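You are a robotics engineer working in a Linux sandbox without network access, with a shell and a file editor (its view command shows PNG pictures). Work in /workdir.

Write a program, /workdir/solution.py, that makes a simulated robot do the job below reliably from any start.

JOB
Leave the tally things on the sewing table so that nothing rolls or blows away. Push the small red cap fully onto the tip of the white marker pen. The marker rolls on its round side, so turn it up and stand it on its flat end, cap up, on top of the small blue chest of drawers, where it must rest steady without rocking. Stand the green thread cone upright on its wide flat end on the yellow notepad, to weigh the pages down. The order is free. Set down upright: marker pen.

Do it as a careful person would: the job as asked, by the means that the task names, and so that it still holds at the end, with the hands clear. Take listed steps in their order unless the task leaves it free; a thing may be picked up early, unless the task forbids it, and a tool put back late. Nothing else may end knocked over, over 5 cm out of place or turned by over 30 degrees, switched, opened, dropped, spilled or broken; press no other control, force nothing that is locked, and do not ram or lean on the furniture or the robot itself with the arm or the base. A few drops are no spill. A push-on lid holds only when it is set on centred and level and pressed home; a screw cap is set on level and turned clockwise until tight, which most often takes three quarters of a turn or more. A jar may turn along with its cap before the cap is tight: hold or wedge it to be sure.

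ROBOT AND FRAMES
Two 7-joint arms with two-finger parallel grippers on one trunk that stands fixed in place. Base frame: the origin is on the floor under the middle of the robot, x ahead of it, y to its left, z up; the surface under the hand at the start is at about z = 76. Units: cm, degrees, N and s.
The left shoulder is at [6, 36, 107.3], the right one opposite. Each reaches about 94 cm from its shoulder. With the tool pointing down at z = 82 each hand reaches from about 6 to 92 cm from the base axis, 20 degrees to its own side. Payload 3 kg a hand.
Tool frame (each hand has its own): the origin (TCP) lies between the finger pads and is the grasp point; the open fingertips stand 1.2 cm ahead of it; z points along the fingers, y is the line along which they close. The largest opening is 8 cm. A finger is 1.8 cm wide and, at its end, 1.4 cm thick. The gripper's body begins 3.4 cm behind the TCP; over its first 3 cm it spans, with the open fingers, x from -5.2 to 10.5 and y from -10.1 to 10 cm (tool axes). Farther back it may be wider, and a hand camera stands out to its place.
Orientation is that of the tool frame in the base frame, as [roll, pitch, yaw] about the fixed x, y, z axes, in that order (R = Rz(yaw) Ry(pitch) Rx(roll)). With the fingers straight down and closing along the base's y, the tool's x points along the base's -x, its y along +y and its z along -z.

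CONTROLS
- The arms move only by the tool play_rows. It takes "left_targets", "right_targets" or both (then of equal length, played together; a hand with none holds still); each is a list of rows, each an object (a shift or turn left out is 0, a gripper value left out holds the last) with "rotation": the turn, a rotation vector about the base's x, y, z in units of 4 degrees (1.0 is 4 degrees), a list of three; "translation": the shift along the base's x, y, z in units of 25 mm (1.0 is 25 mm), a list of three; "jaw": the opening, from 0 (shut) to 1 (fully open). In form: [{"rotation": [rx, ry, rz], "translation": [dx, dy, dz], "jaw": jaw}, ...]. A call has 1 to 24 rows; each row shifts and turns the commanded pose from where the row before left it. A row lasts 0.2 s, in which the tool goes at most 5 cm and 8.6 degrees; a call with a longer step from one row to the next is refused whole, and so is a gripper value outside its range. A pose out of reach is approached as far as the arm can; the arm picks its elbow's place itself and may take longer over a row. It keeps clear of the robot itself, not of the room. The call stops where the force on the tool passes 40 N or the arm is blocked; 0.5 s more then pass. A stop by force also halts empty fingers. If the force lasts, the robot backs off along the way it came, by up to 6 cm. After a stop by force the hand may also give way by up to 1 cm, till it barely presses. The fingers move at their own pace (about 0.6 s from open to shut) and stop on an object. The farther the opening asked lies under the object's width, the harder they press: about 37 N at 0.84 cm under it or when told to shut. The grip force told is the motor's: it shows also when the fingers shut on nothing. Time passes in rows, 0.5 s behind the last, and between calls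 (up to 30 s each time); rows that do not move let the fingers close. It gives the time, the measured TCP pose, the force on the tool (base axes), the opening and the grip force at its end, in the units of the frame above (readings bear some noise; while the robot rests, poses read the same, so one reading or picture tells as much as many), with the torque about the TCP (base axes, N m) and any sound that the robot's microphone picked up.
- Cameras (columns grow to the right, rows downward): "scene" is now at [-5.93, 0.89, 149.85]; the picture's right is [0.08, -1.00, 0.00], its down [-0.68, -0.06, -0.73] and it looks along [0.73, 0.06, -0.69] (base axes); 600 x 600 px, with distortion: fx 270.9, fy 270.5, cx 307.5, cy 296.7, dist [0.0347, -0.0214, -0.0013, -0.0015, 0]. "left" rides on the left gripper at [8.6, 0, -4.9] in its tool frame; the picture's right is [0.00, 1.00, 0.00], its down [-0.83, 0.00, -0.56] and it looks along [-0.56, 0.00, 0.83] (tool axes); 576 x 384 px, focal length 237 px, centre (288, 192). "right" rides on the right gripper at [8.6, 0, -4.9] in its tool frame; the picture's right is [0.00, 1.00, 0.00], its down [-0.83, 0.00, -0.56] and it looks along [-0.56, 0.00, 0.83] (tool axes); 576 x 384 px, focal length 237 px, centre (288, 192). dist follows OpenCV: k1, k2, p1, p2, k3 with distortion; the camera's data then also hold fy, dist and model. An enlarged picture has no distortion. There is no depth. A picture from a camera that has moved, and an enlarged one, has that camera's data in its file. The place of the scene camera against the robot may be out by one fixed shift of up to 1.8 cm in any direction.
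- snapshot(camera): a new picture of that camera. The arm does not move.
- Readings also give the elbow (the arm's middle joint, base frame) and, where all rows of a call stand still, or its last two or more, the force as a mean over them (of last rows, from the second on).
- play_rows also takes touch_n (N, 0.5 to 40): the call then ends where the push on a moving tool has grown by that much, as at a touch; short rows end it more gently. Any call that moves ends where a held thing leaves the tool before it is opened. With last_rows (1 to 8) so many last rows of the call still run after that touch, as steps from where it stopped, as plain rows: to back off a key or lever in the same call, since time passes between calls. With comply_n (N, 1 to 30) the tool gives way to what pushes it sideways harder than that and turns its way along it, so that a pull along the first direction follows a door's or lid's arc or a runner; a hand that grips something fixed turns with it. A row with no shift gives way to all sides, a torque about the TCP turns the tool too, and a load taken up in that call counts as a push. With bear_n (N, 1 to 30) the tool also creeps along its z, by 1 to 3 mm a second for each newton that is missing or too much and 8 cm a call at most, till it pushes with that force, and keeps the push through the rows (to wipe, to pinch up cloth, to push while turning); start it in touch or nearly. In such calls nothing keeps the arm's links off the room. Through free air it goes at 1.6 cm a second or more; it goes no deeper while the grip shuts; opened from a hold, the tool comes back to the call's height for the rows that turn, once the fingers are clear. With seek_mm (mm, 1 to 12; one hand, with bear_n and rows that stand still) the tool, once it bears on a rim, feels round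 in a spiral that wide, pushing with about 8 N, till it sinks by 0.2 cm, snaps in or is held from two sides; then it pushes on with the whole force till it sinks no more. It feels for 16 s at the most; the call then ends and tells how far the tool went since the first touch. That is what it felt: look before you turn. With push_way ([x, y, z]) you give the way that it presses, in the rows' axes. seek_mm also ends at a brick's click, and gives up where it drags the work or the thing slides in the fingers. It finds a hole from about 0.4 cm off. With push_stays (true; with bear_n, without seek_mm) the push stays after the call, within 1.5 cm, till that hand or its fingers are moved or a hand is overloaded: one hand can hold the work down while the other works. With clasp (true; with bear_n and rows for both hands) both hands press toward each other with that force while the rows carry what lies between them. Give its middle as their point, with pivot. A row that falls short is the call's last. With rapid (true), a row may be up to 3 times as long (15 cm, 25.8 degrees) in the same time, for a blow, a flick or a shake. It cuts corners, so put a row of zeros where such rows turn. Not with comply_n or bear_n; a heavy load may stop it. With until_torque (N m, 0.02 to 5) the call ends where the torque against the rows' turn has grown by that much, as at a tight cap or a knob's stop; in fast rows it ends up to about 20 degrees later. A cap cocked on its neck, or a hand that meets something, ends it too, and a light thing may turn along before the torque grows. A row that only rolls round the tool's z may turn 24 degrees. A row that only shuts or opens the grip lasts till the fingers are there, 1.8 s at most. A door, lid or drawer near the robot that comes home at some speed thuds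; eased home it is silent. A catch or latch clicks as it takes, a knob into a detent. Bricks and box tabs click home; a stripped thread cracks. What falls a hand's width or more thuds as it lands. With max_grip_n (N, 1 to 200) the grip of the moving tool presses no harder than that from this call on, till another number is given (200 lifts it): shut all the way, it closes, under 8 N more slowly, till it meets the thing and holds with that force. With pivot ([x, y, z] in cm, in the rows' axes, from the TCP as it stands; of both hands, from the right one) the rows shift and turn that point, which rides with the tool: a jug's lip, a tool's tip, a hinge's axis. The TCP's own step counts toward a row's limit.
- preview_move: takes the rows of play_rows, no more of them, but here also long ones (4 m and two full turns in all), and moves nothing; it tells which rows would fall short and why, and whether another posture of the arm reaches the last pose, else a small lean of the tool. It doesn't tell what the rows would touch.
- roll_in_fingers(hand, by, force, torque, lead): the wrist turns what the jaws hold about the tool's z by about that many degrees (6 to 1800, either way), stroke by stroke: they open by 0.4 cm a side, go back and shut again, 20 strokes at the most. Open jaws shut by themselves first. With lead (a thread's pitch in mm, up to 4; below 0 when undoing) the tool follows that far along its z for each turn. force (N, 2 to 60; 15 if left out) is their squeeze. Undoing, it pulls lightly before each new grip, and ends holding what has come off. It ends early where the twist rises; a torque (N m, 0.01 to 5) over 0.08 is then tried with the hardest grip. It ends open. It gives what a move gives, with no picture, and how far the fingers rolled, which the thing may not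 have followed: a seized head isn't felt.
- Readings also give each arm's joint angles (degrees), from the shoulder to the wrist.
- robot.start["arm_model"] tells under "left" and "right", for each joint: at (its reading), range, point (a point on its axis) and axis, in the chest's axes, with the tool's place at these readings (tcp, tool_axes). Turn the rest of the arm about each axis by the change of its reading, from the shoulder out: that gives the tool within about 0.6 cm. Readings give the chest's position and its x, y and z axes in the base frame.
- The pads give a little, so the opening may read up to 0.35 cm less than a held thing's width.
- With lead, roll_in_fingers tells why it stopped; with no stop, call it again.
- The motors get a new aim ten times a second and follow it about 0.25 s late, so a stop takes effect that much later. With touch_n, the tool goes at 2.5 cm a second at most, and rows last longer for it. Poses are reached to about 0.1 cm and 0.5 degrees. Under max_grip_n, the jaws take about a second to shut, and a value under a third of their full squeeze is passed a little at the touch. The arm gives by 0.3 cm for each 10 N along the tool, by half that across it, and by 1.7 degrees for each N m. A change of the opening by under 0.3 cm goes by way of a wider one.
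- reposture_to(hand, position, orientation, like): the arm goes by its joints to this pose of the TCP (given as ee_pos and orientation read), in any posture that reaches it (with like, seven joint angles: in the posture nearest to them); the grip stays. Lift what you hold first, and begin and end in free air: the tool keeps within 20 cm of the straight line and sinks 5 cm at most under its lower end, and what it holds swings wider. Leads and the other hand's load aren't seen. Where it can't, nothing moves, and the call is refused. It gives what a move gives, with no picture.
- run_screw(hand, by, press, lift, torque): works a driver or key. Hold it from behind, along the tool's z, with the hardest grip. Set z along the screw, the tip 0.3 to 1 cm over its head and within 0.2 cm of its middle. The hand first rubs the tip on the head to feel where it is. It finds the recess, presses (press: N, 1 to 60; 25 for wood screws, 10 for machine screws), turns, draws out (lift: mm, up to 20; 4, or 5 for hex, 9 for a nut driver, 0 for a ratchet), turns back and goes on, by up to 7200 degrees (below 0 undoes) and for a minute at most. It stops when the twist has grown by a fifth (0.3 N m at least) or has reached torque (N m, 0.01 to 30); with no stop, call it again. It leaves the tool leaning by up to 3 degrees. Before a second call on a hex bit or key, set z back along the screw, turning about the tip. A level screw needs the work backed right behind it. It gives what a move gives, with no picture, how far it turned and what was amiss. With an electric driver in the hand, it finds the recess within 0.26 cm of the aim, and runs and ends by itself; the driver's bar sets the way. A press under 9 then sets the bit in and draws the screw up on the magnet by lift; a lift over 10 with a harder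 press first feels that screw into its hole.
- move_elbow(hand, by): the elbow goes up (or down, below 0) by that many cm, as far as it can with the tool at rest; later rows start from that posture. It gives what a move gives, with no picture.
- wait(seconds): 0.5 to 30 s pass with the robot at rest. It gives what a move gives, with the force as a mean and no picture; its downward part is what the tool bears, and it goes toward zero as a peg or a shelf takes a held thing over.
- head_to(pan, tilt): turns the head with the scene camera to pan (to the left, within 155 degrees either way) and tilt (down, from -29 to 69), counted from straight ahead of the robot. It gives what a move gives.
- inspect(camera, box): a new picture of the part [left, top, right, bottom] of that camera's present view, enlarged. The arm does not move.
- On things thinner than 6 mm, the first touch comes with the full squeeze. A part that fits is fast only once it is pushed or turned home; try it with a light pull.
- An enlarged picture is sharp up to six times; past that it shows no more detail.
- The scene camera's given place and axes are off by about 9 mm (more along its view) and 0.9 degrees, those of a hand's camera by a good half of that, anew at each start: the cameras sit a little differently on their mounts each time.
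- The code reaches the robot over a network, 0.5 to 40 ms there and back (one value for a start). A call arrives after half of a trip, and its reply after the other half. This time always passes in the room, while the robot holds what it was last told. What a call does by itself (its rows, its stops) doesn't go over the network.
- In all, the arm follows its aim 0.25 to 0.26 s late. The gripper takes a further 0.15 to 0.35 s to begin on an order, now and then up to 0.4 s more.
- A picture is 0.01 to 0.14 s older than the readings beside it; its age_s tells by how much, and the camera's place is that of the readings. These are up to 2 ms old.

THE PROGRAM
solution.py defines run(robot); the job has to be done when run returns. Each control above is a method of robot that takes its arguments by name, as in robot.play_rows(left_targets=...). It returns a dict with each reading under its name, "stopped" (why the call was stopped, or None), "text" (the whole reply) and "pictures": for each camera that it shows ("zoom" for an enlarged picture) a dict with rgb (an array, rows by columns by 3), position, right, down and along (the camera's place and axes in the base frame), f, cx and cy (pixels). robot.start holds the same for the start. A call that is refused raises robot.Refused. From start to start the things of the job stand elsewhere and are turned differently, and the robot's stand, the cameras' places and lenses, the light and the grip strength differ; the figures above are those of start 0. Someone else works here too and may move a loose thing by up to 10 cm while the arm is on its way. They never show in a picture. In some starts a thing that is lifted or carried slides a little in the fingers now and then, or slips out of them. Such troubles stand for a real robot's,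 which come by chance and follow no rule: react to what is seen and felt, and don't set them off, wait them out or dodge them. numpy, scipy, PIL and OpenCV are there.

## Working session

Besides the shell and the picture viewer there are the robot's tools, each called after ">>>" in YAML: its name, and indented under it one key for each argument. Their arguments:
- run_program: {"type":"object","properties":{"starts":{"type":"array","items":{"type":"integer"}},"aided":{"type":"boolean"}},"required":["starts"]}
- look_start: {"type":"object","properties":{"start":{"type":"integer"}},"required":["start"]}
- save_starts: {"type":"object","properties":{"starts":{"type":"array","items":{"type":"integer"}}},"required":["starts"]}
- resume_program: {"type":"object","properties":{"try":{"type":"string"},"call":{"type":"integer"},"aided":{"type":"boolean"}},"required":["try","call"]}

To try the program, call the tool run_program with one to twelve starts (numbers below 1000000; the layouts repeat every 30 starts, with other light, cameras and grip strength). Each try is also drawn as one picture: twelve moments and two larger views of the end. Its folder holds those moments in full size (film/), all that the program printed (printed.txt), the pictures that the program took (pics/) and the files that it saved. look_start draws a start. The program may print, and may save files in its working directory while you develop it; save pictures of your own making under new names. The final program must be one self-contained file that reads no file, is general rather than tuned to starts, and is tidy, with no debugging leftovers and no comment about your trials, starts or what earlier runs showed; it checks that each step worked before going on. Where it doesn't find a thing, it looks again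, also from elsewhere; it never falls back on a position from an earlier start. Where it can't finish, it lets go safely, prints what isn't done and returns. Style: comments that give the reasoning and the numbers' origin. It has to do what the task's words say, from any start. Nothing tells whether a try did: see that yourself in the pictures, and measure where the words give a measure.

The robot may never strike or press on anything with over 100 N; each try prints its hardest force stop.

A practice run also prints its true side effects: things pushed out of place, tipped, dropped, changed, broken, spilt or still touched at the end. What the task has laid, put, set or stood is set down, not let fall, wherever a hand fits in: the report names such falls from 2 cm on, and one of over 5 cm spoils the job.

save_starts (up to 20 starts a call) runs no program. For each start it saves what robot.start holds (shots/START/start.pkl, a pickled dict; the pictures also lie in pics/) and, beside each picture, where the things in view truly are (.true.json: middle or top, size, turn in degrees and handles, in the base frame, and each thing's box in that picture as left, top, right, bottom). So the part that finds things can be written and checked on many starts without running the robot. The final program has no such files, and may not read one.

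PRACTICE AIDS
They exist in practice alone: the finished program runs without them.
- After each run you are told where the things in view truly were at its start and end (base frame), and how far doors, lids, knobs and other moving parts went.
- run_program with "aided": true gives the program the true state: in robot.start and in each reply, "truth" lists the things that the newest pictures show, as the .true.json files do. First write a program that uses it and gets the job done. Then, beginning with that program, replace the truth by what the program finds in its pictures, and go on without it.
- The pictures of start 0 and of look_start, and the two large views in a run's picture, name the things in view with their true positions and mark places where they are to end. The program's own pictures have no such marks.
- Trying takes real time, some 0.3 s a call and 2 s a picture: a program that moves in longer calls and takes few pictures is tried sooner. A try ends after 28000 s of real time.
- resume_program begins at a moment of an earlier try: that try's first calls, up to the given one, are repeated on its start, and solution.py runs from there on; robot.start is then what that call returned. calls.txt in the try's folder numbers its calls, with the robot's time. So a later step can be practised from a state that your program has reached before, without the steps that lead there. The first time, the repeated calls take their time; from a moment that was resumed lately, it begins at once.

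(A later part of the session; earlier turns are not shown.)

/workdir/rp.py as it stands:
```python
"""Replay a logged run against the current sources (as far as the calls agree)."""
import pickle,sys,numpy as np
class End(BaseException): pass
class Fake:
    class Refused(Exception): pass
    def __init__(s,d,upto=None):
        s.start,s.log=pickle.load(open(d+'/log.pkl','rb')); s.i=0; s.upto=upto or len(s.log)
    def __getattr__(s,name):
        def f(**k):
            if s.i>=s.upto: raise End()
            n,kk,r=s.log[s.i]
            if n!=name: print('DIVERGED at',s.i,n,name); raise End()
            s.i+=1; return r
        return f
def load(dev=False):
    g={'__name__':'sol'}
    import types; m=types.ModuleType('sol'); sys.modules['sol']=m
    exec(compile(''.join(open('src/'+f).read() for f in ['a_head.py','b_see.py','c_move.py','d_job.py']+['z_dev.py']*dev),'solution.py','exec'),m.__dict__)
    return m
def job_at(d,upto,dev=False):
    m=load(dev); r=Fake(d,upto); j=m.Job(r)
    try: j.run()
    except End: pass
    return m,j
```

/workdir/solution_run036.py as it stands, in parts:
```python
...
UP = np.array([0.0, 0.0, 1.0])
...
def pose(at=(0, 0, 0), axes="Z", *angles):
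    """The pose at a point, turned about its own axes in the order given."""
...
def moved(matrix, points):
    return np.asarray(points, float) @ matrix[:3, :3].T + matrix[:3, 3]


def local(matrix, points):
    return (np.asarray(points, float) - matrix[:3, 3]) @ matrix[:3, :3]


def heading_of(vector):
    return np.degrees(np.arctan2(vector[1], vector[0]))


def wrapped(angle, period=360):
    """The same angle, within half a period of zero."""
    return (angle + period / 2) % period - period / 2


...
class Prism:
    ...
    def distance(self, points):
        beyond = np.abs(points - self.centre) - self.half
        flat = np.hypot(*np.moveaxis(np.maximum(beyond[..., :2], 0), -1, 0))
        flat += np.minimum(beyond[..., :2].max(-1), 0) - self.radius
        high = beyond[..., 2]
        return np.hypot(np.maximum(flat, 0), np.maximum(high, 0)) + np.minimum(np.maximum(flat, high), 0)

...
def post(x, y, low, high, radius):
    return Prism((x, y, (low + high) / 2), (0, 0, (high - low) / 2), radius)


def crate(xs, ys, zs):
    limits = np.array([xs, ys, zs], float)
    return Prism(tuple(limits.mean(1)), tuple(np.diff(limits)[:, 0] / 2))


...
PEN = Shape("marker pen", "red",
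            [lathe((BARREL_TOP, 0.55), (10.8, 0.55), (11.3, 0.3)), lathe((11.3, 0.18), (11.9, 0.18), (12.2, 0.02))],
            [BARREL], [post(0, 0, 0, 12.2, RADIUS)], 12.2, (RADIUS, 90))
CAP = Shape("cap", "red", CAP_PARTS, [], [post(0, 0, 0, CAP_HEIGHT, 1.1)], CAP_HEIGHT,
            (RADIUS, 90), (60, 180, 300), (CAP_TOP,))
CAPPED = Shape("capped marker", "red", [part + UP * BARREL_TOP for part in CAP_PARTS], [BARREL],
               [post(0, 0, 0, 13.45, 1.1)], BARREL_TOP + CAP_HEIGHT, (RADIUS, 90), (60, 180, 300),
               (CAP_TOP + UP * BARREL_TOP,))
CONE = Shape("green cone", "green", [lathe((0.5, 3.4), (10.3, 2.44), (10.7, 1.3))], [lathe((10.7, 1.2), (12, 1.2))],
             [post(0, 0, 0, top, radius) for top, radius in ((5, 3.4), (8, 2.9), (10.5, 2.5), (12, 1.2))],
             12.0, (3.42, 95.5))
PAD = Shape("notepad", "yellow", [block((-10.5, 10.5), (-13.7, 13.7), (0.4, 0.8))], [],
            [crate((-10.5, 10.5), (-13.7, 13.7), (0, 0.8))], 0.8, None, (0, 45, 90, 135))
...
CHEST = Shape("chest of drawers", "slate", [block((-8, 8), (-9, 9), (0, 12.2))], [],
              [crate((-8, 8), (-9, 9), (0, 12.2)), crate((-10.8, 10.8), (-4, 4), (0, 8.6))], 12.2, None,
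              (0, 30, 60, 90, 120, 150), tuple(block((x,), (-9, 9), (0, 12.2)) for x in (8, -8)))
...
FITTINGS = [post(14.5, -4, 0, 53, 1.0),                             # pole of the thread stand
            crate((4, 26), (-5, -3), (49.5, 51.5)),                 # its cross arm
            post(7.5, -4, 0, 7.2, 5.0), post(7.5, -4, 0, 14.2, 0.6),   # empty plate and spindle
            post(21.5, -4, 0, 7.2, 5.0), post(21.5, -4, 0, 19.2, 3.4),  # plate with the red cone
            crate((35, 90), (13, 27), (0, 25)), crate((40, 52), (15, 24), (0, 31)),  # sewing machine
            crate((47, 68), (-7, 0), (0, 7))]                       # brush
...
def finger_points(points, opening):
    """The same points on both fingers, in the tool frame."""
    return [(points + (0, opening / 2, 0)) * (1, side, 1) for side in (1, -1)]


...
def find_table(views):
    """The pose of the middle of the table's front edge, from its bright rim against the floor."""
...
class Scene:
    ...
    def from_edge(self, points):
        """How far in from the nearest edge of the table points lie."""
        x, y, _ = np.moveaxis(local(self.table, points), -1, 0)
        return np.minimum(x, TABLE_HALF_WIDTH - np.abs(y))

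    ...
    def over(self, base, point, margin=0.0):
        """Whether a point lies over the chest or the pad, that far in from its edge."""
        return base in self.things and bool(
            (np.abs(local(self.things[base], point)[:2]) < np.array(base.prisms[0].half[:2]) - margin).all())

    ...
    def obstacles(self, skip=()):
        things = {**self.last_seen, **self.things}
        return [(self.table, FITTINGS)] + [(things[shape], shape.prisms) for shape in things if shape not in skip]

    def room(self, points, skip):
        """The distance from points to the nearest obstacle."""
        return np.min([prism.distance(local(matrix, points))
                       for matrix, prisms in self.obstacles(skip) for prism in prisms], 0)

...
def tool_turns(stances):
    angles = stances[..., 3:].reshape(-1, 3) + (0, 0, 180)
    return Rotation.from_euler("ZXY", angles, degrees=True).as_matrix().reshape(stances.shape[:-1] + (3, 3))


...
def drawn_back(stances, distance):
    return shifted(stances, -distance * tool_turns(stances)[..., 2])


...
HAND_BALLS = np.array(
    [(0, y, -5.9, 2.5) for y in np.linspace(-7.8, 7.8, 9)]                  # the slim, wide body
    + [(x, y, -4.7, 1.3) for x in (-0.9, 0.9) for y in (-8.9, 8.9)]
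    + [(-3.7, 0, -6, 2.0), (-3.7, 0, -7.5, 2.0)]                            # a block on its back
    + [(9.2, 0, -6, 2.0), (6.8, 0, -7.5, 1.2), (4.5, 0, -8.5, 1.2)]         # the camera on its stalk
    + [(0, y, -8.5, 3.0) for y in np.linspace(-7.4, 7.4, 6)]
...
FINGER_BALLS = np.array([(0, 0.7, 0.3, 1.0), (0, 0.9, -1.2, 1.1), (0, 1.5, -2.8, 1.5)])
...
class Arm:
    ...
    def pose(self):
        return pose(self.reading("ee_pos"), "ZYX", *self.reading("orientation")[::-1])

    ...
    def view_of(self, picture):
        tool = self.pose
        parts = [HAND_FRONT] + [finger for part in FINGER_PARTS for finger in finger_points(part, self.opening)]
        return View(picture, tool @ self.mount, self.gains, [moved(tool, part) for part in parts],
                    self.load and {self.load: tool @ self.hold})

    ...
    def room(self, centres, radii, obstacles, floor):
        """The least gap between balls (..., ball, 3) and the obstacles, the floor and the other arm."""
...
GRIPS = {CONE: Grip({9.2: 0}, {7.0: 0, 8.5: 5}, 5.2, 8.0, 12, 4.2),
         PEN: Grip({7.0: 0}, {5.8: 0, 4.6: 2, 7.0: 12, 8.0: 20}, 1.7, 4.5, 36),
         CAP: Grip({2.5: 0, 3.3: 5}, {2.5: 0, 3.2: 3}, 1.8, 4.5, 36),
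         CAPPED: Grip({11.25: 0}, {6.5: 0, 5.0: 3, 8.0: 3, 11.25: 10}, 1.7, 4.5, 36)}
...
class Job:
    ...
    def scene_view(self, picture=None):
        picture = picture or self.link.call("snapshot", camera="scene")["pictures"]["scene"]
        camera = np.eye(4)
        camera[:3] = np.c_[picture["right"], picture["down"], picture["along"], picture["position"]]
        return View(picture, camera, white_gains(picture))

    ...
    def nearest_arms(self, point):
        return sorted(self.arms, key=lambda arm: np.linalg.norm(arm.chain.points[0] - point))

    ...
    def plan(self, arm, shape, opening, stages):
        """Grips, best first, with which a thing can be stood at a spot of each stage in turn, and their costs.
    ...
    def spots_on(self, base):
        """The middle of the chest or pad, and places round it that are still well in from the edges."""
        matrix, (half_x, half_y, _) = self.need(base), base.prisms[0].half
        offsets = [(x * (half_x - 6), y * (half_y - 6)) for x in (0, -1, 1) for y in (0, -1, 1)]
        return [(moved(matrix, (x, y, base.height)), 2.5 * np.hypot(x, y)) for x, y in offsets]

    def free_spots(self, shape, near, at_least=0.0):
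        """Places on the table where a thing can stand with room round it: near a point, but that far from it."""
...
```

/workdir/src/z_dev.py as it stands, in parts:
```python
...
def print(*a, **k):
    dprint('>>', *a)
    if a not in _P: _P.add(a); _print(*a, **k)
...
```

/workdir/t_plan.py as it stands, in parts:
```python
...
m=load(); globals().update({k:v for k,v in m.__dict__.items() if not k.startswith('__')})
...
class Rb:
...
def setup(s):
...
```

View /tmp/ov.png

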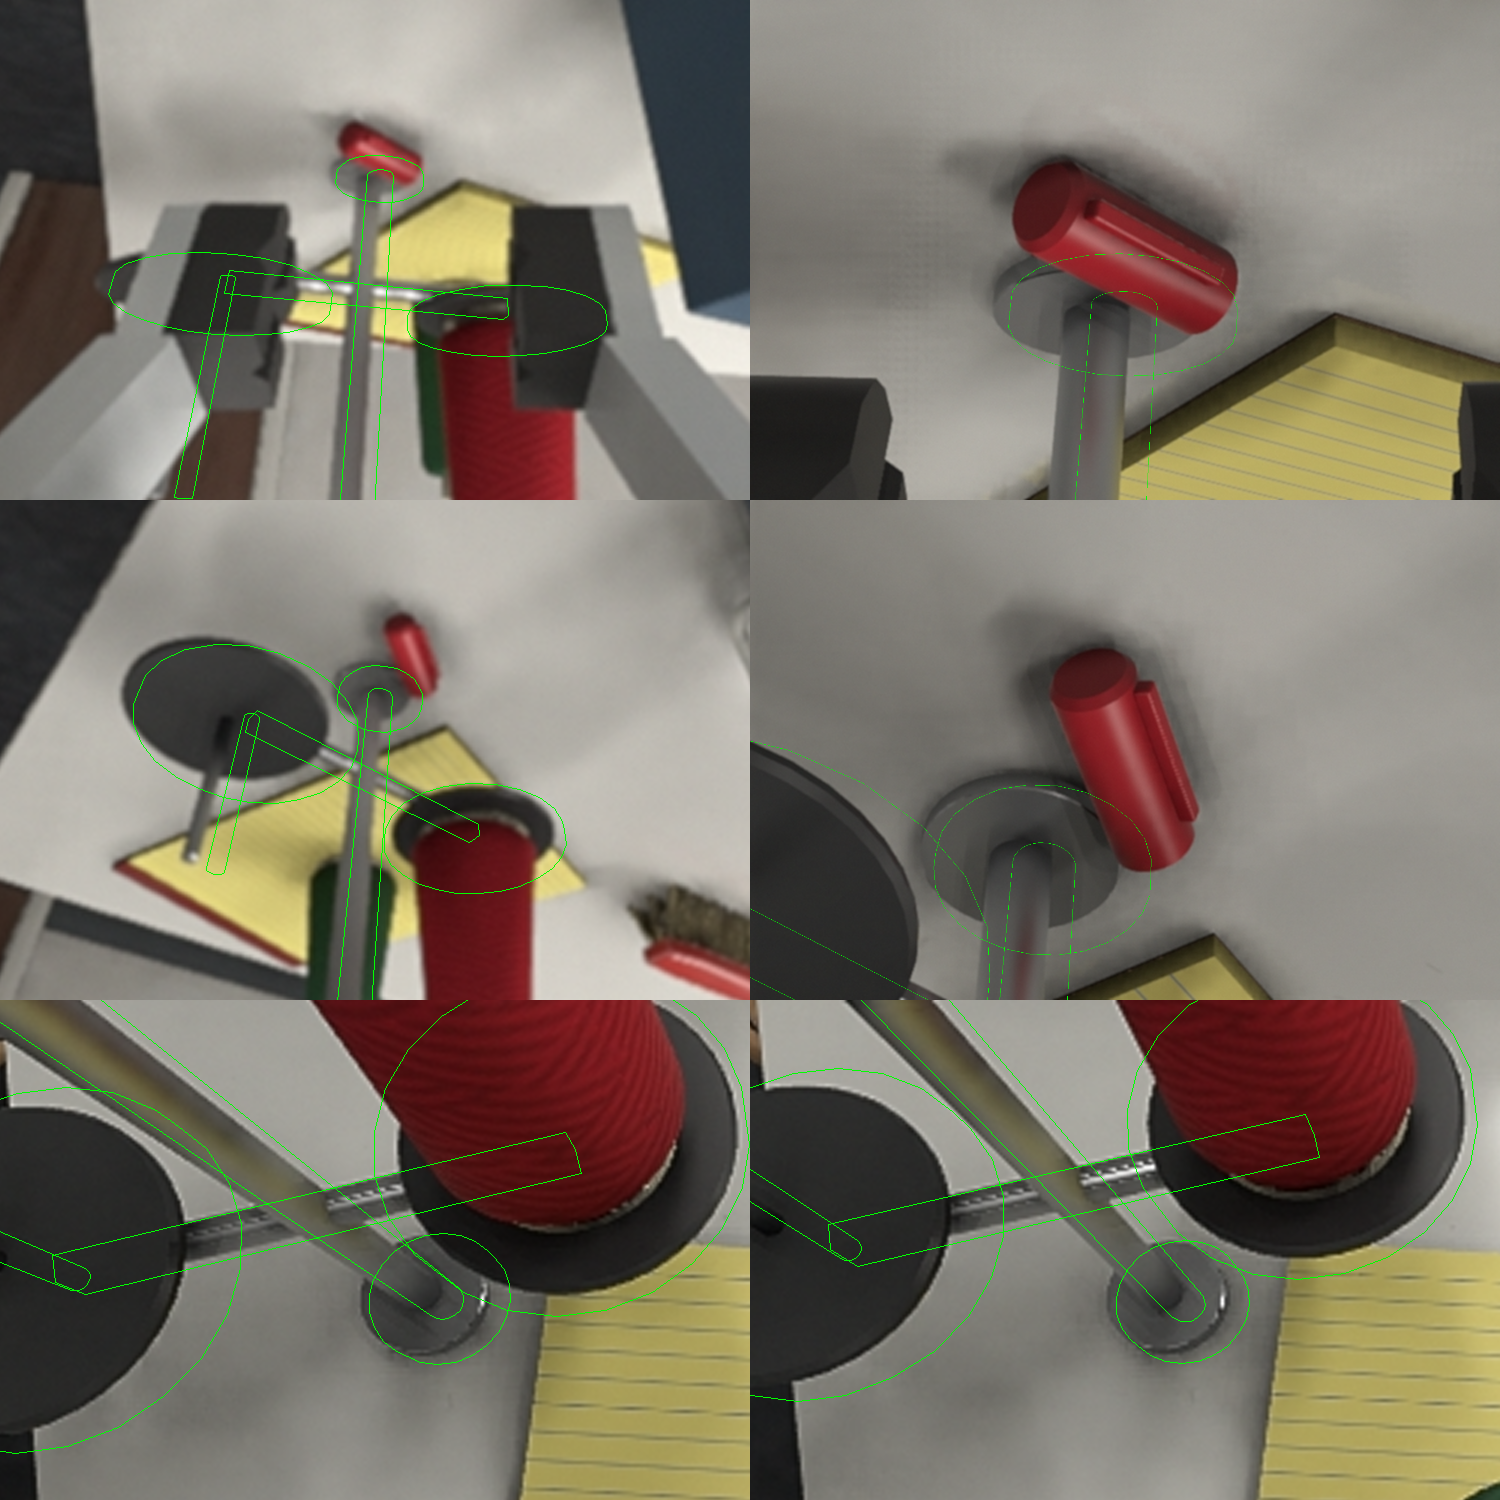

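```bash
cd /workdir && sed -i 's/^MODEL=.*/MODEL=[post(14,-4,0,53,0.7),post(14,-4,0,0.6,2.2),post(6.5,-4,6.4,7.0,4.2),post(21.5,-4,6.4,7.0,4.2),post(6.5,-4,6,14.0,0.35),crate((6.5,21.5),(-4.5,-3.5),(5.5,6.5)),post(21.5,-4,7,17.5,3.2),post(21.5,-4,7,19,1.1)]/' ov_stand.py && python3 ov_stand.py
```

```text
(no output)
```

View /tmp/ov.png

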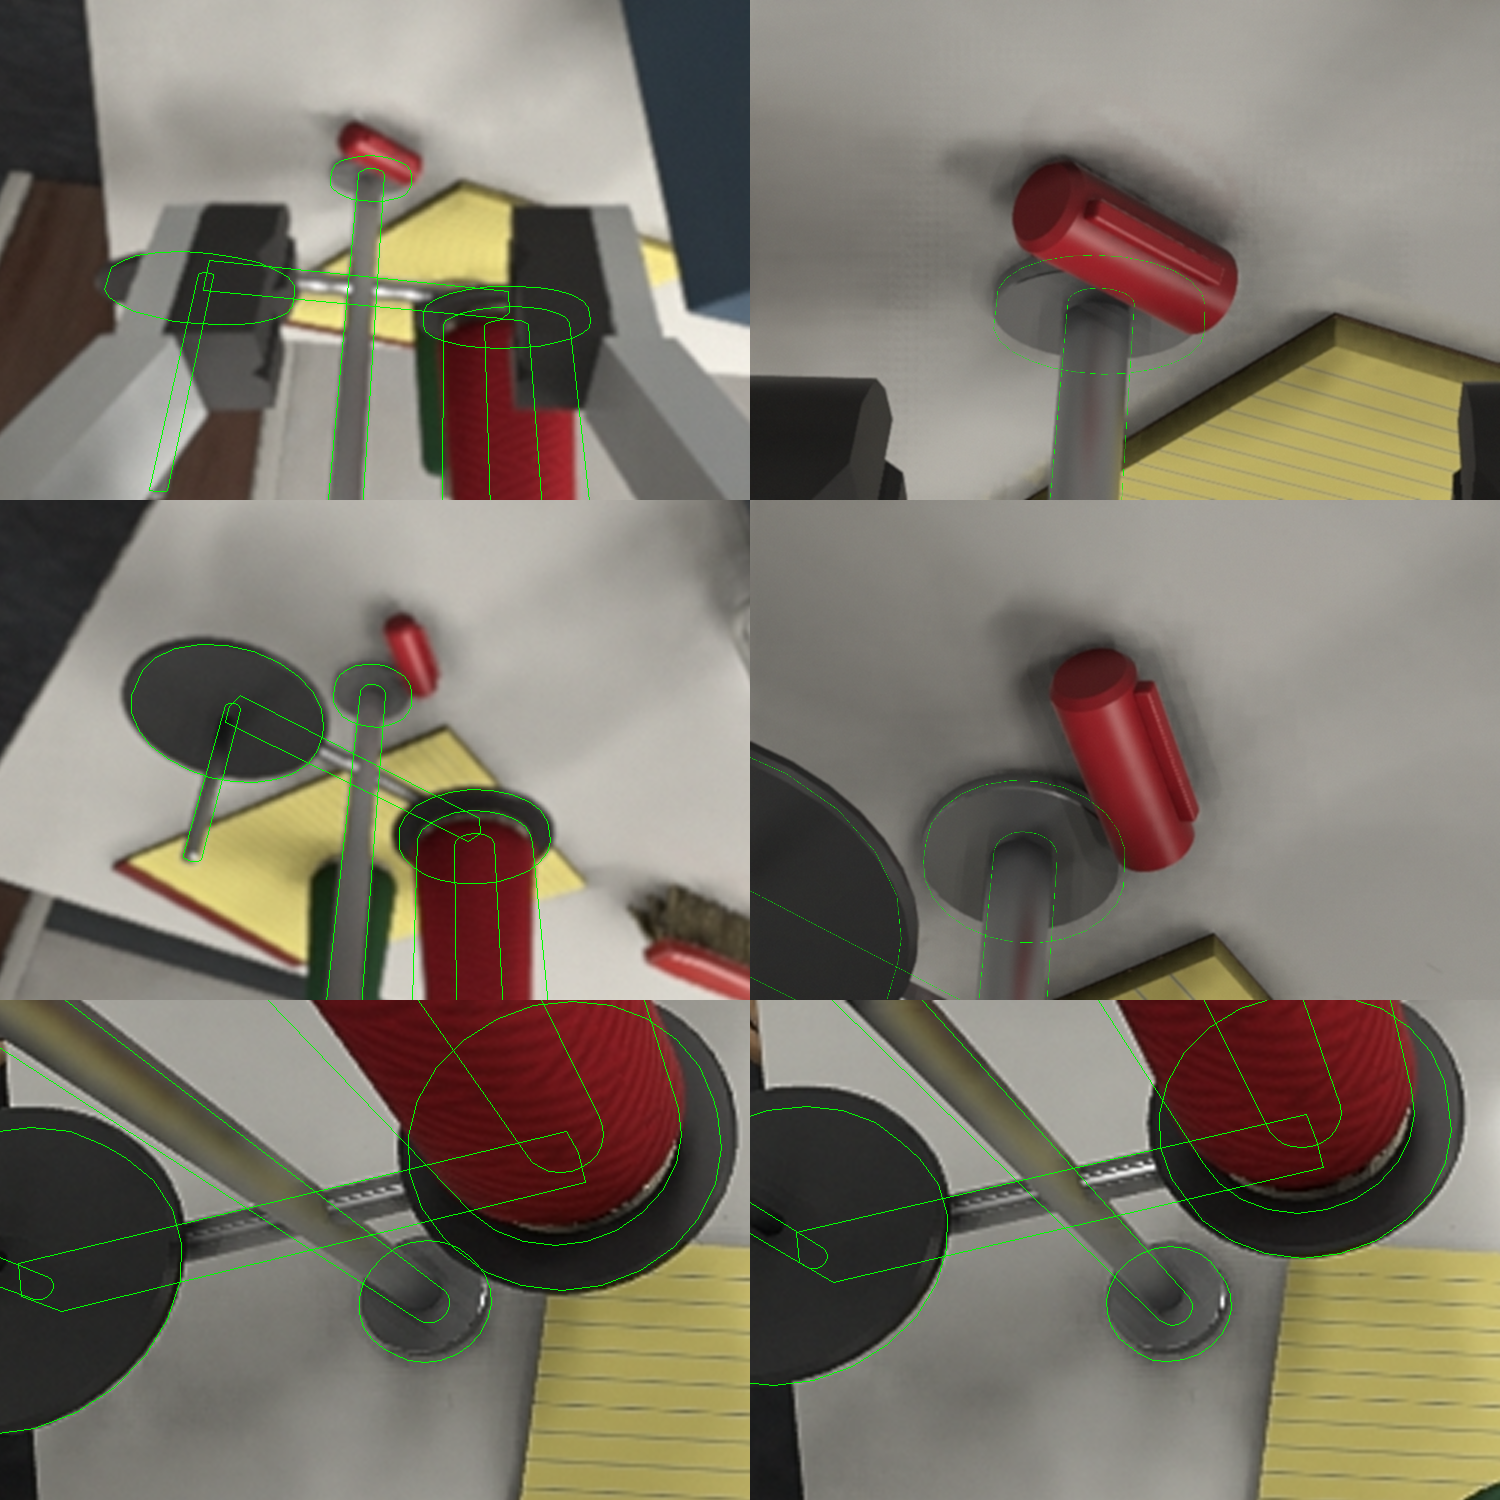

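```bash
cd /workdir && export OMP_NUM_THREADS=1 && ls shots | wc -l && cat > t_table.py <<'EOF'
from t_plan import *
import os
np.set_printoptions(precision=2)
errs=[]
for s in sorted(map(int,os.listdir('shots'))):
    d=pickle.load(open(f'shots/{s}/start.pkl','rb')); r=Rb(); r.start=d; j=Job(r); p=d['pictures']
    T=find_table([a.view_of(p[a.name]) for a in j.arms]+[j.scene_view(p['scene'])])
    th={}
    for c in('left','right','scene'):
        for t in json.load(open(f'shots/{s}/pics/000_{c}.true.json'))['things']: th[t['name']]=t
    if 'red thread cone' in th and T is not None:
        e=local(T,th['red thread cone']['centre'])-(21.5,-4,13); errs.append(e[:2]); 
        if np.abs(e).max()>0.5: print(s,e,heading_of(T[:3,0]))
errs=np.array(errs); print(len(errs),errs.mean(0),errs.std(0),np.abs(errs).max(0))
EOF
python3 t_table.py
```

```text
80
1 [ 0.75 -0.25  0.  ] 0.0
4 [ 0.75 -0.25  0.  ] 0.0
9 [0.75 0.25 0.  ] 0.0
10 [ 0.75 -0.25  0.  ] 0.0
12 [ 0.75 -0.25  0.  ] 0.0
19 [ 0.75 -0.25  0.  ] 0.0
20 [ 0.75 -0.25  0.  ] 0.0
22 [0.71 0.11 0.  ] 0.5
25 [0.75 0.25 0.  ] 0.0
30 [ 0.75 -0.25  0.  ] 0.0
34 [ 0.71 -0.39  0.  ] 0.5
37 [0.75 0.25 0.  ] 0.0
102 [-0.28  0.53  0.  ] -1.0
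103 [0.75 0.25 0.  ] 0.0
105 [0.75 0.25 0.  ] 0.0
106 [0.71 0.07 0.  ] 0.5
111 [0.75 0.25 0.  ] 0.0
112 [ 0.71 -0.39  0.  ] 0.5
114 [0.75 0.25 0.  ] 0.0
119 [0.75 0.25 0.  ] 0.0
120 [0.4  0.53 0.  ] -1.0
121 [0.75 0.25 0.  ] 0.0
122 [0.67 0.07 0.  ] 0.5
124 [ 0.78 -0.11  0.  ] -0.5
161 [ 0.75 -0.25  0.  ] 0.0
74 [0.33 0.06] [0.34 0.24] [0.78 0.53]
```

```bash
cd /workdir && export OMP_NUM_THREADS=1 && cat > mk_drops.py <<'EOF'
"""a fixed sample of places where a dropped thing may come to lie"""
from t_plan import *
rng=np.random.default_rng(5)
TRUE=[post(14,-4,0,53,0.7),post(14,-4,0,2,2.0),post(6.5,-4,6.5,7,4.5),post(21.5,-4,6.5,7,4.5),crate((35,90),(13,27),(0,25)),crate((47,68),(-7,0),(0,7))]
cases=[]
for s in range(30):
  j=setup(s); th=j.scene.things; sc=j.scene; c0=th[CAP][:3,3]; mid=moved(th[PEN],PEN.middle); spot=j.free_spots(PEN,mid)[0][0]
  cone=pose(j.spots_on(PAD)[0][0])
  for kind,sh,n in (('cap',CAP,8),('pen',PEN,3),('capped',CAPPED,3)):
    a,b={'cap':(c0,spot),'pen':(moved(th[PEN],UP*6),spot),'capped':(spot,th[CHEST][:3,3])}[kind]
    obs=[(sc.table,TRUE),(th[CHEST],CHEST.prisms),(cone,CONE.prisms)]+{'cap':[(pose(spot),PEN.prisms)],'pen':[(th[CAP],CAP.prisms)],'capped':[]}[kind]
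    k=0
    while k<n:
        p=a+(b-a)*rng.uniform(); d=rng.uniform(0,360); far=rng.exponential(9 if sh is CAP else 6); h=d+90+rng.normal(0,40); spin=rng.uniform(-100,100)+180
        def M(t):
            q=moved(pose(p,'Z',d),(t,0,0)); return pose((q[0],q[1],76.9),'ZYZ',h,90,spin)@pose(-UP*sh.height/2)
        def free(t):
            pts=moved(M(t),np.outer(np.linspace(0,sh.height,9),UP))
            return min(pr.distance(local(X,pts)).min() for X,prs in obs for pr in prs)>0.9
        if not free(0): continue
        t=0
        while t<far and free(t+.2): t+=.2
        if t<far: t=max(t-rng.exponential(1.0),0)
        q=moved(M(t),UP*sh.height/2)
        if sc.from_edge(q)<1 or sc.over(PAD,q,-2): continue
        cases.append((s,kind,M(t),spot,cone)); k+=1
pickle.dump(cases,open('drops.pkl','wb')); print(len(cases))
EOF
python3 mk_drops.py
cat > t_any.py <<'EOF'
"""is any grip free?  usage: t_any.py model kind"""
from t_plan import *
model,kinds=sys.argv[1],sys.argv[2].split(',')
rest=[crate((4,26),(-5,-3),(49.5,51.5))]+m.FITTINGS[-3:]
def stand(low): return [post(14.3,-4,0,53,1.0),post(14.3,-4,0,.5,2.3),crate((6.8,21.8),(-4.7,-3.3),(low-.9,6.5)),post(6.8,-4,low,7.2,4.9),post(6.8,-4,low,14.2,.7),post(21.8,-4,low,7.2,4.9),post(21.8,-4,low,19.2,3.6)]
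if model=='thin': m.FITTINGS[:]=stand(6.2)+rest
if model=='thick': m.FITTINGS[:]=stand(3.7)+rest
def case(c):
    s,kind,M,spot,cone=c; j=setup(s); th=j.scene.things; th[CONE]=cone; sh={'cap':CAP,'pen':PEN,'capped':CAPPED}[kind]
    if kind=='cap': th[PEN]=pose(spot)
    if kind=='capped': del th[PEN],th[CAP]; j.loose=[CHEST,CONE,PAD,CAPPED]
    th[sh]=M; return j,sh
def info(j,sh):
    th=j.scene.things; M=th[sh]; p=moved(M,UP*sh.height/2)
    return f"gap {min(pr.distance(local(th[CHEST],p)) for pr in CHEST.prisms):.1f} at {np.round(local(j.scene.table,p)[:2]).astype(int).tolist()} h{heading_of(M[:3,2]):.0f} chest {np.round(local(j.scene.table,th[CHEST][:3,3])[:2]).astype(int).tolist()} {wrapped(heading_of(th[CHEST][:3,0]),180):.0f}"+(f" pen {np.linalg.norm((p-th[PEN][:3,3])[:2]):.0f}" if sh is CAP else '')
CASES=pickle.load(open('drops.pkl','rb'))
if __name__=='__main__':
  n=0; bad=0
  for i,c in enumerate(CASES):
    if c[1] not in kinds: continue
    j,sh=case(c); p=moved(c[2],sh.middle); n+=1
    if not any(len(j.plan(a,sh,o,[])[0]) for a in j.nearest_arms(p) for o in (8.0,)): bad+=1; print(i,c[0],c[1],info(j,sh),flush=True)
  print(model,bad,'of',n)
EOF
(timeout 560 python3 t_any.py old cap > /tmp/any_old.txt &  timeout 560 python3 t_any.py thin cap > /tmp/any_thin.txt; wait); cat /tmp/any_old.txt; echo; cut -d' ' -f1 /tmp/any_thin.txt | tr '\n' ' '; tail -1 /tmp/any_thin.txt
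```

```text
420
Still running in the background as job /tmp/bash_jobs.1000/4b3b16c82fe6 (pid 4912).
```

```bash
cat /tmp/bash_jobs.1000/4b3b16c82fe6/stdout; cat /tmp/bash_jobs.1000/4b3b16c82fe6/stderr
```

```text
420
57 4 cap gap 6.0 at [16, 29] h58 chest [30, 21] 85 pen 3
62 4 cap gap 3.2 at [18, 28] h16 chest [30, 21] 85 pen 6
70 5 cap gap 2.3 at [8, 22] h119 chest [18, 13] -1 pen 12
71 5 cap gap 6.2 at [15, 28] h110 chest [18, 13] -1 pen 3
75 5 cap gap 2.3 at [8, 21] h118 chest [18, 13] -1 pen 13
76 5 cap gap 4.2 at [12, 26] h-65 chest [18, 13] -1 pen 6
77 5 cap gap 4.0 at [12, 26] h112 chest [18, 13] -1 pen 7
88 6 cap gap 6.2 at [14, 29] h150 chest [26, 15] 5 pen 2
91 6 cap gap 3.0 at [14, 23] h146 chest [26, 15] 5 pen 8
99 7 cap gap 11.5 at [17, 14] h32 chest [28, 32] -19 pen 2
100 7 cap gap 35.2 at [4, -7] h-52 chest [28, 32] -19 pen 24
118 8 cap gap 3.2 at [15, 24] h10 chest [24, 13] -67 pen 7
128 9 cap gap 8.4 at [14, 29] h133 chest [28, 15] -16 pen 2
156 11 cap gap 5.3 at [19, 28] h-179 chest [22, 14] 0 pen 3
159 11 cap gap 3.7 at [13, 27] h95 chest [22, 14] 0 pen 6
169 12 cap gap 20.4 at [15, 1] h41 chest [29, 30] 1 pen 11
188 13 cap gap 9.8 at [10, 30] h171 chest [25, 14] -5 pen 3
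199 14 cap gap 4.9 at [13, 25] h67 chest [19, 11] 52 pen 6
200 14 cap gap 4.8 at [14, 25] h109 chest [19, 11] 52 pen 5
203 14 cap gap 3.5 at [11, 23] h81 chest [19, 11] 52 pen 9
224 16 cap gap 12.0 at [9, 31] h165 chest [30, 23] -12 pen 2
245 17 cap gap 3.0 at [19, 25] h139 chest [25, 11] -14 pen 7
253 18 cap gap 8.5 at [16, 3] h36 chest [30, 18] -87 pen 28
254 18 cap gap 2.8 at [18, 26] h79 chest [30, 18] -87 pen 7
267 19 cap gap 3.3 at [17, 27] h132 chest [20, 13] 75 pen 5
287 20 cap gap 3.3 at [18, 22] h77 chest [27, 10] 84 pen 7
299 21 cap gap 10.7 at [14, 29] h144 chest [27, 12] -60 pen 2
309 22 cap gap 1.0 at [13, 24] h62 chest [19, 13] -15 pen 8
311 22 cap gap 1.3 at [9, 21] h77 chest [19, 13] -15 pen 13
339 24 cap gap 3.4 at [17, 32] h45 chest [29, 24] -27 pen 10
366 26 cap gap 1.6 at [15, 18] h55 chest [26, 11] -82 pen 11
367 26 cap gap 5.0 at [17, 24] h108 chest [26, 11] -82 pen 5
379 27 cap gap 10.6 at [7, 31] h-171 chest [26, 26] -90 pen 2
old 33 of 240

57 62 70 71 75 76 77 88 91 99 100 118 128 156 159 169 188 199 200 203 224 245 253 254 267 287 299 309 311 339 366 367 379 379 27 cap gap 10.6 at [7, 31] h-171 chest [26, 26] -90 pen 2
```

```bash
cd /workdir && export OMP_NUM_THREADS=1 && cat > t_1005.py <<'EOF'
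import sys; sys.argv=[sys.argv[0],sys.argv[1],'cap']
from t_any import *
np.set_printoptions(precision=1)
def mk(s,pen,cap,h):
    j=setup(s); th=j.scene.things; th[CONE]=pose(j.spots_on(PAD)[0][0]); th[PEN]=pose(pen); th[CAP]=pose(cap,'ZY',h,90)@pose(-UP*2.35); return j
for name,j in (('1005',mk(15,(65.2,35.8,76),(70.8,5.1,76.9),155)),('80',mk(20,(68.9,34,76),(63.9,9.6,76.9),77))):
    print(name,info(j,CAP))
    for a in j.arms:
        g,c=j.plan(a,CAP,8.0,[]); print(a.name,g[:,3:].tolist(),c)
    a=j.arms[0]; p=moved(j.scene.things[CAP],CAP.middle)
    print('room by heading (cols) and tilt (rows), shut fingers at the cap')
    hs=np.arange(-180,180,15); print('    ',' '.join('%4d'%h for h in hs))
    for tilt in (-60,-45,-30,-15,0,15,30,45,60,75):
        st=np.array([(*p[:2],77.6,h,0,tilt) for h in hs]); turns=np.swapaxes(tool_turns(st),-1,-2)
        r=a.room(HAND_BALLS[:,:3]@turns+st[:,None,:3],HAND_BALLS[:,3],j.scene.obstacles(skip=(CAP,)),76)
        print('%4d'%tilt,' '.join('%4.1f'%x if x>-.5 else '   .' for x in r))
EOF
python3 t_1005.py thin; python3 t_1005.py old | grep -E '^(left|right|1005|80)'
```

```text
1005 gap 14.9 at [14, 0] h155 chest [29, 22] 74 pen 31
left [] []
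right [] []
room by heading (cols) and tilt (rows), shut fingers at the cap
     -180 -165 -150 -135 -120 -105  -90  -75  -60  -45  -30  -15    0   15   30   45   60   75   90  105  120  135  150  165
 -60    .    .    .    .    .    .    .    .    .    .    .    .    .    .    .    .    .    .    .    .    .    .    .    .
 -45    .    .    .    .    .    .    .    .    .    .    .    .    .    .    .    .    .    .    .    .    .    .    .    .
 -30    .    .    .    .    .    . -0.5    .    .    .    .    .    .    .    .    .    .    .    .    .    .    .    .    .
 -15    .    .    .    .    .    .    .    .    .    .    .    .    .    .    .    .    .    .    .    .    .    .    .    .
   0    .    .    .    .    .    .    .    .    .    .    .    .    .    .    .    .    .    .    .    .    .    .    .    .
  15    .    .    .    .    .    .    .    .    .    .    .    .    .    .    .    .    .    .    .    .    .    .    .    .
  30    .    .    .    .    .    .    .    .    .    .    .    .    .    .    .    .    .    .    .    .    .    .    .    .
  45    .    .    .    .    .    .    .    .    .    .    .    .    .    .    .    .    .    .    .    .    .    .    .    .
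  60    .    .    .    .    .    .    .    .    .    .    .    .    .    .    .    .    .    .    .    .    .    .    .    .
  75    .    .    .    .    .    .    .    .    .    .    .    .    .    .    .    .    .    .    .    .    .    .    .    .
80 gap 5.6 at [12, 5] h77 chest [27, 10] 84 pen 25
left [] []
right [] []
room by heading (cols) and tilt (rows), shut fingers at the cap
     -180 -165 -150 -135 -120 -105  -90  -75  -60  -45  -30  -15    0   15   30   45   60   75   90  105  120  135  150  165
 -60    .    .    .    .    .    .    .    .    .    .    .    .    .    .    .    .    .    .    .    .    .    .    .    .
 -45    .    .    .    .    .    .    .    .    .    .    .    .    .    .    .    .    .    .    .    .    .    .    .    .
 -30    .    .    .    .    .    .    .    .    .    .    .    .    .    .    .    .    .    .    .    .    .    .    .    .
 -15    .    .    .    .    .    .    .    .    .    .    .    .    .    .    .    .    .    .    .    .    .    .    .    .
   0    .    .    .    .    .    .    .    .    .    .    .    .    .    .    .    .    .    .    .    .    .    .    .    .
  15    .    .    .    .    .    .    .    .    .    .    .    .    .    .    .    .    .    .    .    .    .    .    .    .
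  30    .    .    .    .    .    .    .    .    .    .    .    .    .    .    .    .    .    .    .    .    .    .    .    .
  45    .    .    .    .    .    .    .    .    .    .    .    .    .    .    .    .    .    .    .    .    .    .    .    .
  60    .    .    .    .    .    .    .    .    .    .    .    .    .    .    .    .    .    .    .    .    .    .    .    .
  75    .    .    .    .    .    .    .    .    .    .    .    .    .    .    .    .    .    .    .    .    .    .    .    .
1005 gap 14.9 at [14, 0] h155 chest [29, 22] 74 pen 31
left [] []
right [] []
80 gap 5.6 at [12, 5] h77 chest [27, 10] 84 pen 25
left [] []
right [] []
```

```bash
cd /workdir && export OMP_NUM_THREADS=1 && cat > t_geo.py <<'EOF'
import sys; sys.argv=[sys.argv[0],'thin',sys.argv[1]]
from t_any import *
def mk(s,pen,cap,h):
    j=setup(s); th=j.scene.things; th[CONE]=pose(j.spots_on(PAD)[0][0]); th[PEN]=pose(pen); th[CAP]=pose(cap,'ZY',h,90)@pose(-UP*2.35); return j
def room(j,sh,st):
    obs=j.scene.obstacles(skip=(sh,PEN,CAP)); 
    tips=np.vstack(finger_points(FINGER_BALLS[:,:3],8.0)); B=np.vstack([HAND_BALLS[:,:3],tips]); R=np.r_[HAND_BALLS[:,3],np.tile(FINGER_BALLS[:,3],2)]
    out=np.full(len(st),9.0)
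    for back in (0,3.5,7):
        ok=out>0.4
        s=drawn_back(st[ok],back) if ok.any() else None
        if s is None: break
        c=B@np.swapaxes(tool_turns(s),-1,-2)+s[:,None,:3]; g=c[...,2]-76; g[:,len(HAND_BALLS):]=9
        for X,prs in obs:
            ins=local(X,c)
            for pr in prs: g=np.minimum(g,pr.distance(ins))
        out[ok]=np.minimum(out[ok],(g-R).min(1))
    return out
def cands(j,sh,asides,shorts,step,tilts,alongs):
    M=j.scene.things[sh]; f=heading_of(M[:3,2]); most={CAP:90}.get(sh,60)
    g=np.array([(al,f+k,t,a,s) for al in alongs for k in range(-180,180,step) if abs(wrapped(k,180))<=most for t in tilts for a in asides for s in shorts],float)
    al,h,t,a,s=g.T; hr=np.radians(h)
    p=moved(M,np.outer(al,UP))+np.c_[np.cos(hr),np.sin(hr),0*h]*s[:,None]+np.c_[-np.sin(hr),np.cos(hr),0*h]*a[:,None]
    p[:,2]=76.2+1.2*np.cos(np.radians(t))+0.9*np.abs(np.sin(np.radians(t)))
    st=np.c_[p,h,0*h,t]
    ax=moved(M,np.outer(np.linspace(.6,sh.height-.6,25),UP)); loc=np.einsum('nkj,nji->nki',ax[None]-p[:,None],tool_turns(st))
    clear=((np.abs(loc[...,1])<2.7)|(np.abs(loc[...,0])>2.3)).all(1)
    return st[clear]
js=[('1005',mk(15,(65.2,35.8,76),(70.8,5.1,76.9),155),CAP),('80',mk(20,(68.9,34,76),(63.9,9.6,76.9),77),CAP)] if 'cap' in kinds else []
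js+=[(i,*case(c)) for i,c in enumerate(CASES) if c[1] in kinds]
T0=(-25,-12,0,15,30,45); T1=(-30,-20,-10,0,10,20,30,40,48); tot=np.zeros(4,int)
for i,j,sh in js:
    A=[x for at in GRIPS[sh].lying for x in (at,sh.height-at)]; A2=(0.8,2.35,3.9) if sh is CAP else np.arange(1.5,sh.height-1,2)
    r=[room(j,sh,cands(j,sh,(0,),(0,),15,T0,A)).max()]
    if r[0]>.4: continue
    r.append(room(j,sh,cands(j,sh,(0,),(0,),10,T1,A2)).max())
    r.append(room(j,sh,cands(j,sh,(-2.6,-1.3,0,1.3,2.6),(0,),15,T0,A2)).max())
    r.append(room(j,sh,cands(j,sh,(-2.6,-1.3,0,1.3,2.6),(-.9,0,.9),10,T1,A2)).max())
    tot+=np.array(r)<=.4
    print(i,info(j,sh),' '.join('%.1f'%x for x in r),flush=True)
print(len(js),tot)
EOF
(timeout 560 python3 t_geo.py cap > /tmp/g1.txt &  timeout 560 python3 t_geo.py pen,capped > /tmp/g2.txt; wait); cat /tmp/g1.txt /tmp/g2.txt
```

```text
1005 gap 14.9 at [14, 0] h155 chest [29, 22] 74 pen 31 -0.4 0.2 -0.4 0.3
80 gap 5.6 at [12, 5] h77 chest [27, 10] 84 pen 25 -0.5 -0.2 -0.1 0.9
75 gap 2.3 at [8, 21] h118 chest [18, 13] -1 pen 13 0.3 0.6 1.2 1.7
100 gap 35.2 at [4, -7] h-52 chest [28, 32] -19 pen 24 -0.3 0.3 0.4 0.9
253 gap 8.5 at [16, 3] h36 chest [30, 18] -87 pen 28 0.3 0.2 0.9 1.0
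309 gap 1.0 at [13, 24] h62 chest [19, 13] -15 pen 8 -1.0 -0.6 0.9 1.3
311 gap 1.3 at [9, 21] h77 chest [19, 13] -15 pen 13 -0.1 0.4 1.0 1.0
366 gap 1.6 at [15, 18] h55 chest [26, 11] -82 pen 11 -0.4 0.2 0.3 1.1
242 [8 7 3 1]
11 gap 3.3 at [23, 20] h-17 chest [27, 33] 81 0.1 0.7 1.3 2.1
39 gap 2.7 at [21, 22] h29 chest [26, 10] 1 0.4 0.1 0.2 0.6
95 gap 1.1 at [19, 25] h-176 chest [26, 15] 5 0.0 0.3 1.3 1.8
107 gap 1.5 at [22, 23] h160 chest [28, 32] -19 -1.1 -0.6 -0.7 0.3
167 gap 4.1 at [19, 27] h-175 chest [22, 14] 0 0.2 0.8 1.1 2.1
321 gap 1.8 at [18, 24] h-8 chest [19, 13] -15 -0.9 -0.3 0.2 0.6
418 gap 1.3 at [18, 28] h90 chest [28, 23] -85 0.0 0.3 1.0 1.5
180 [7 5 3 1]
```

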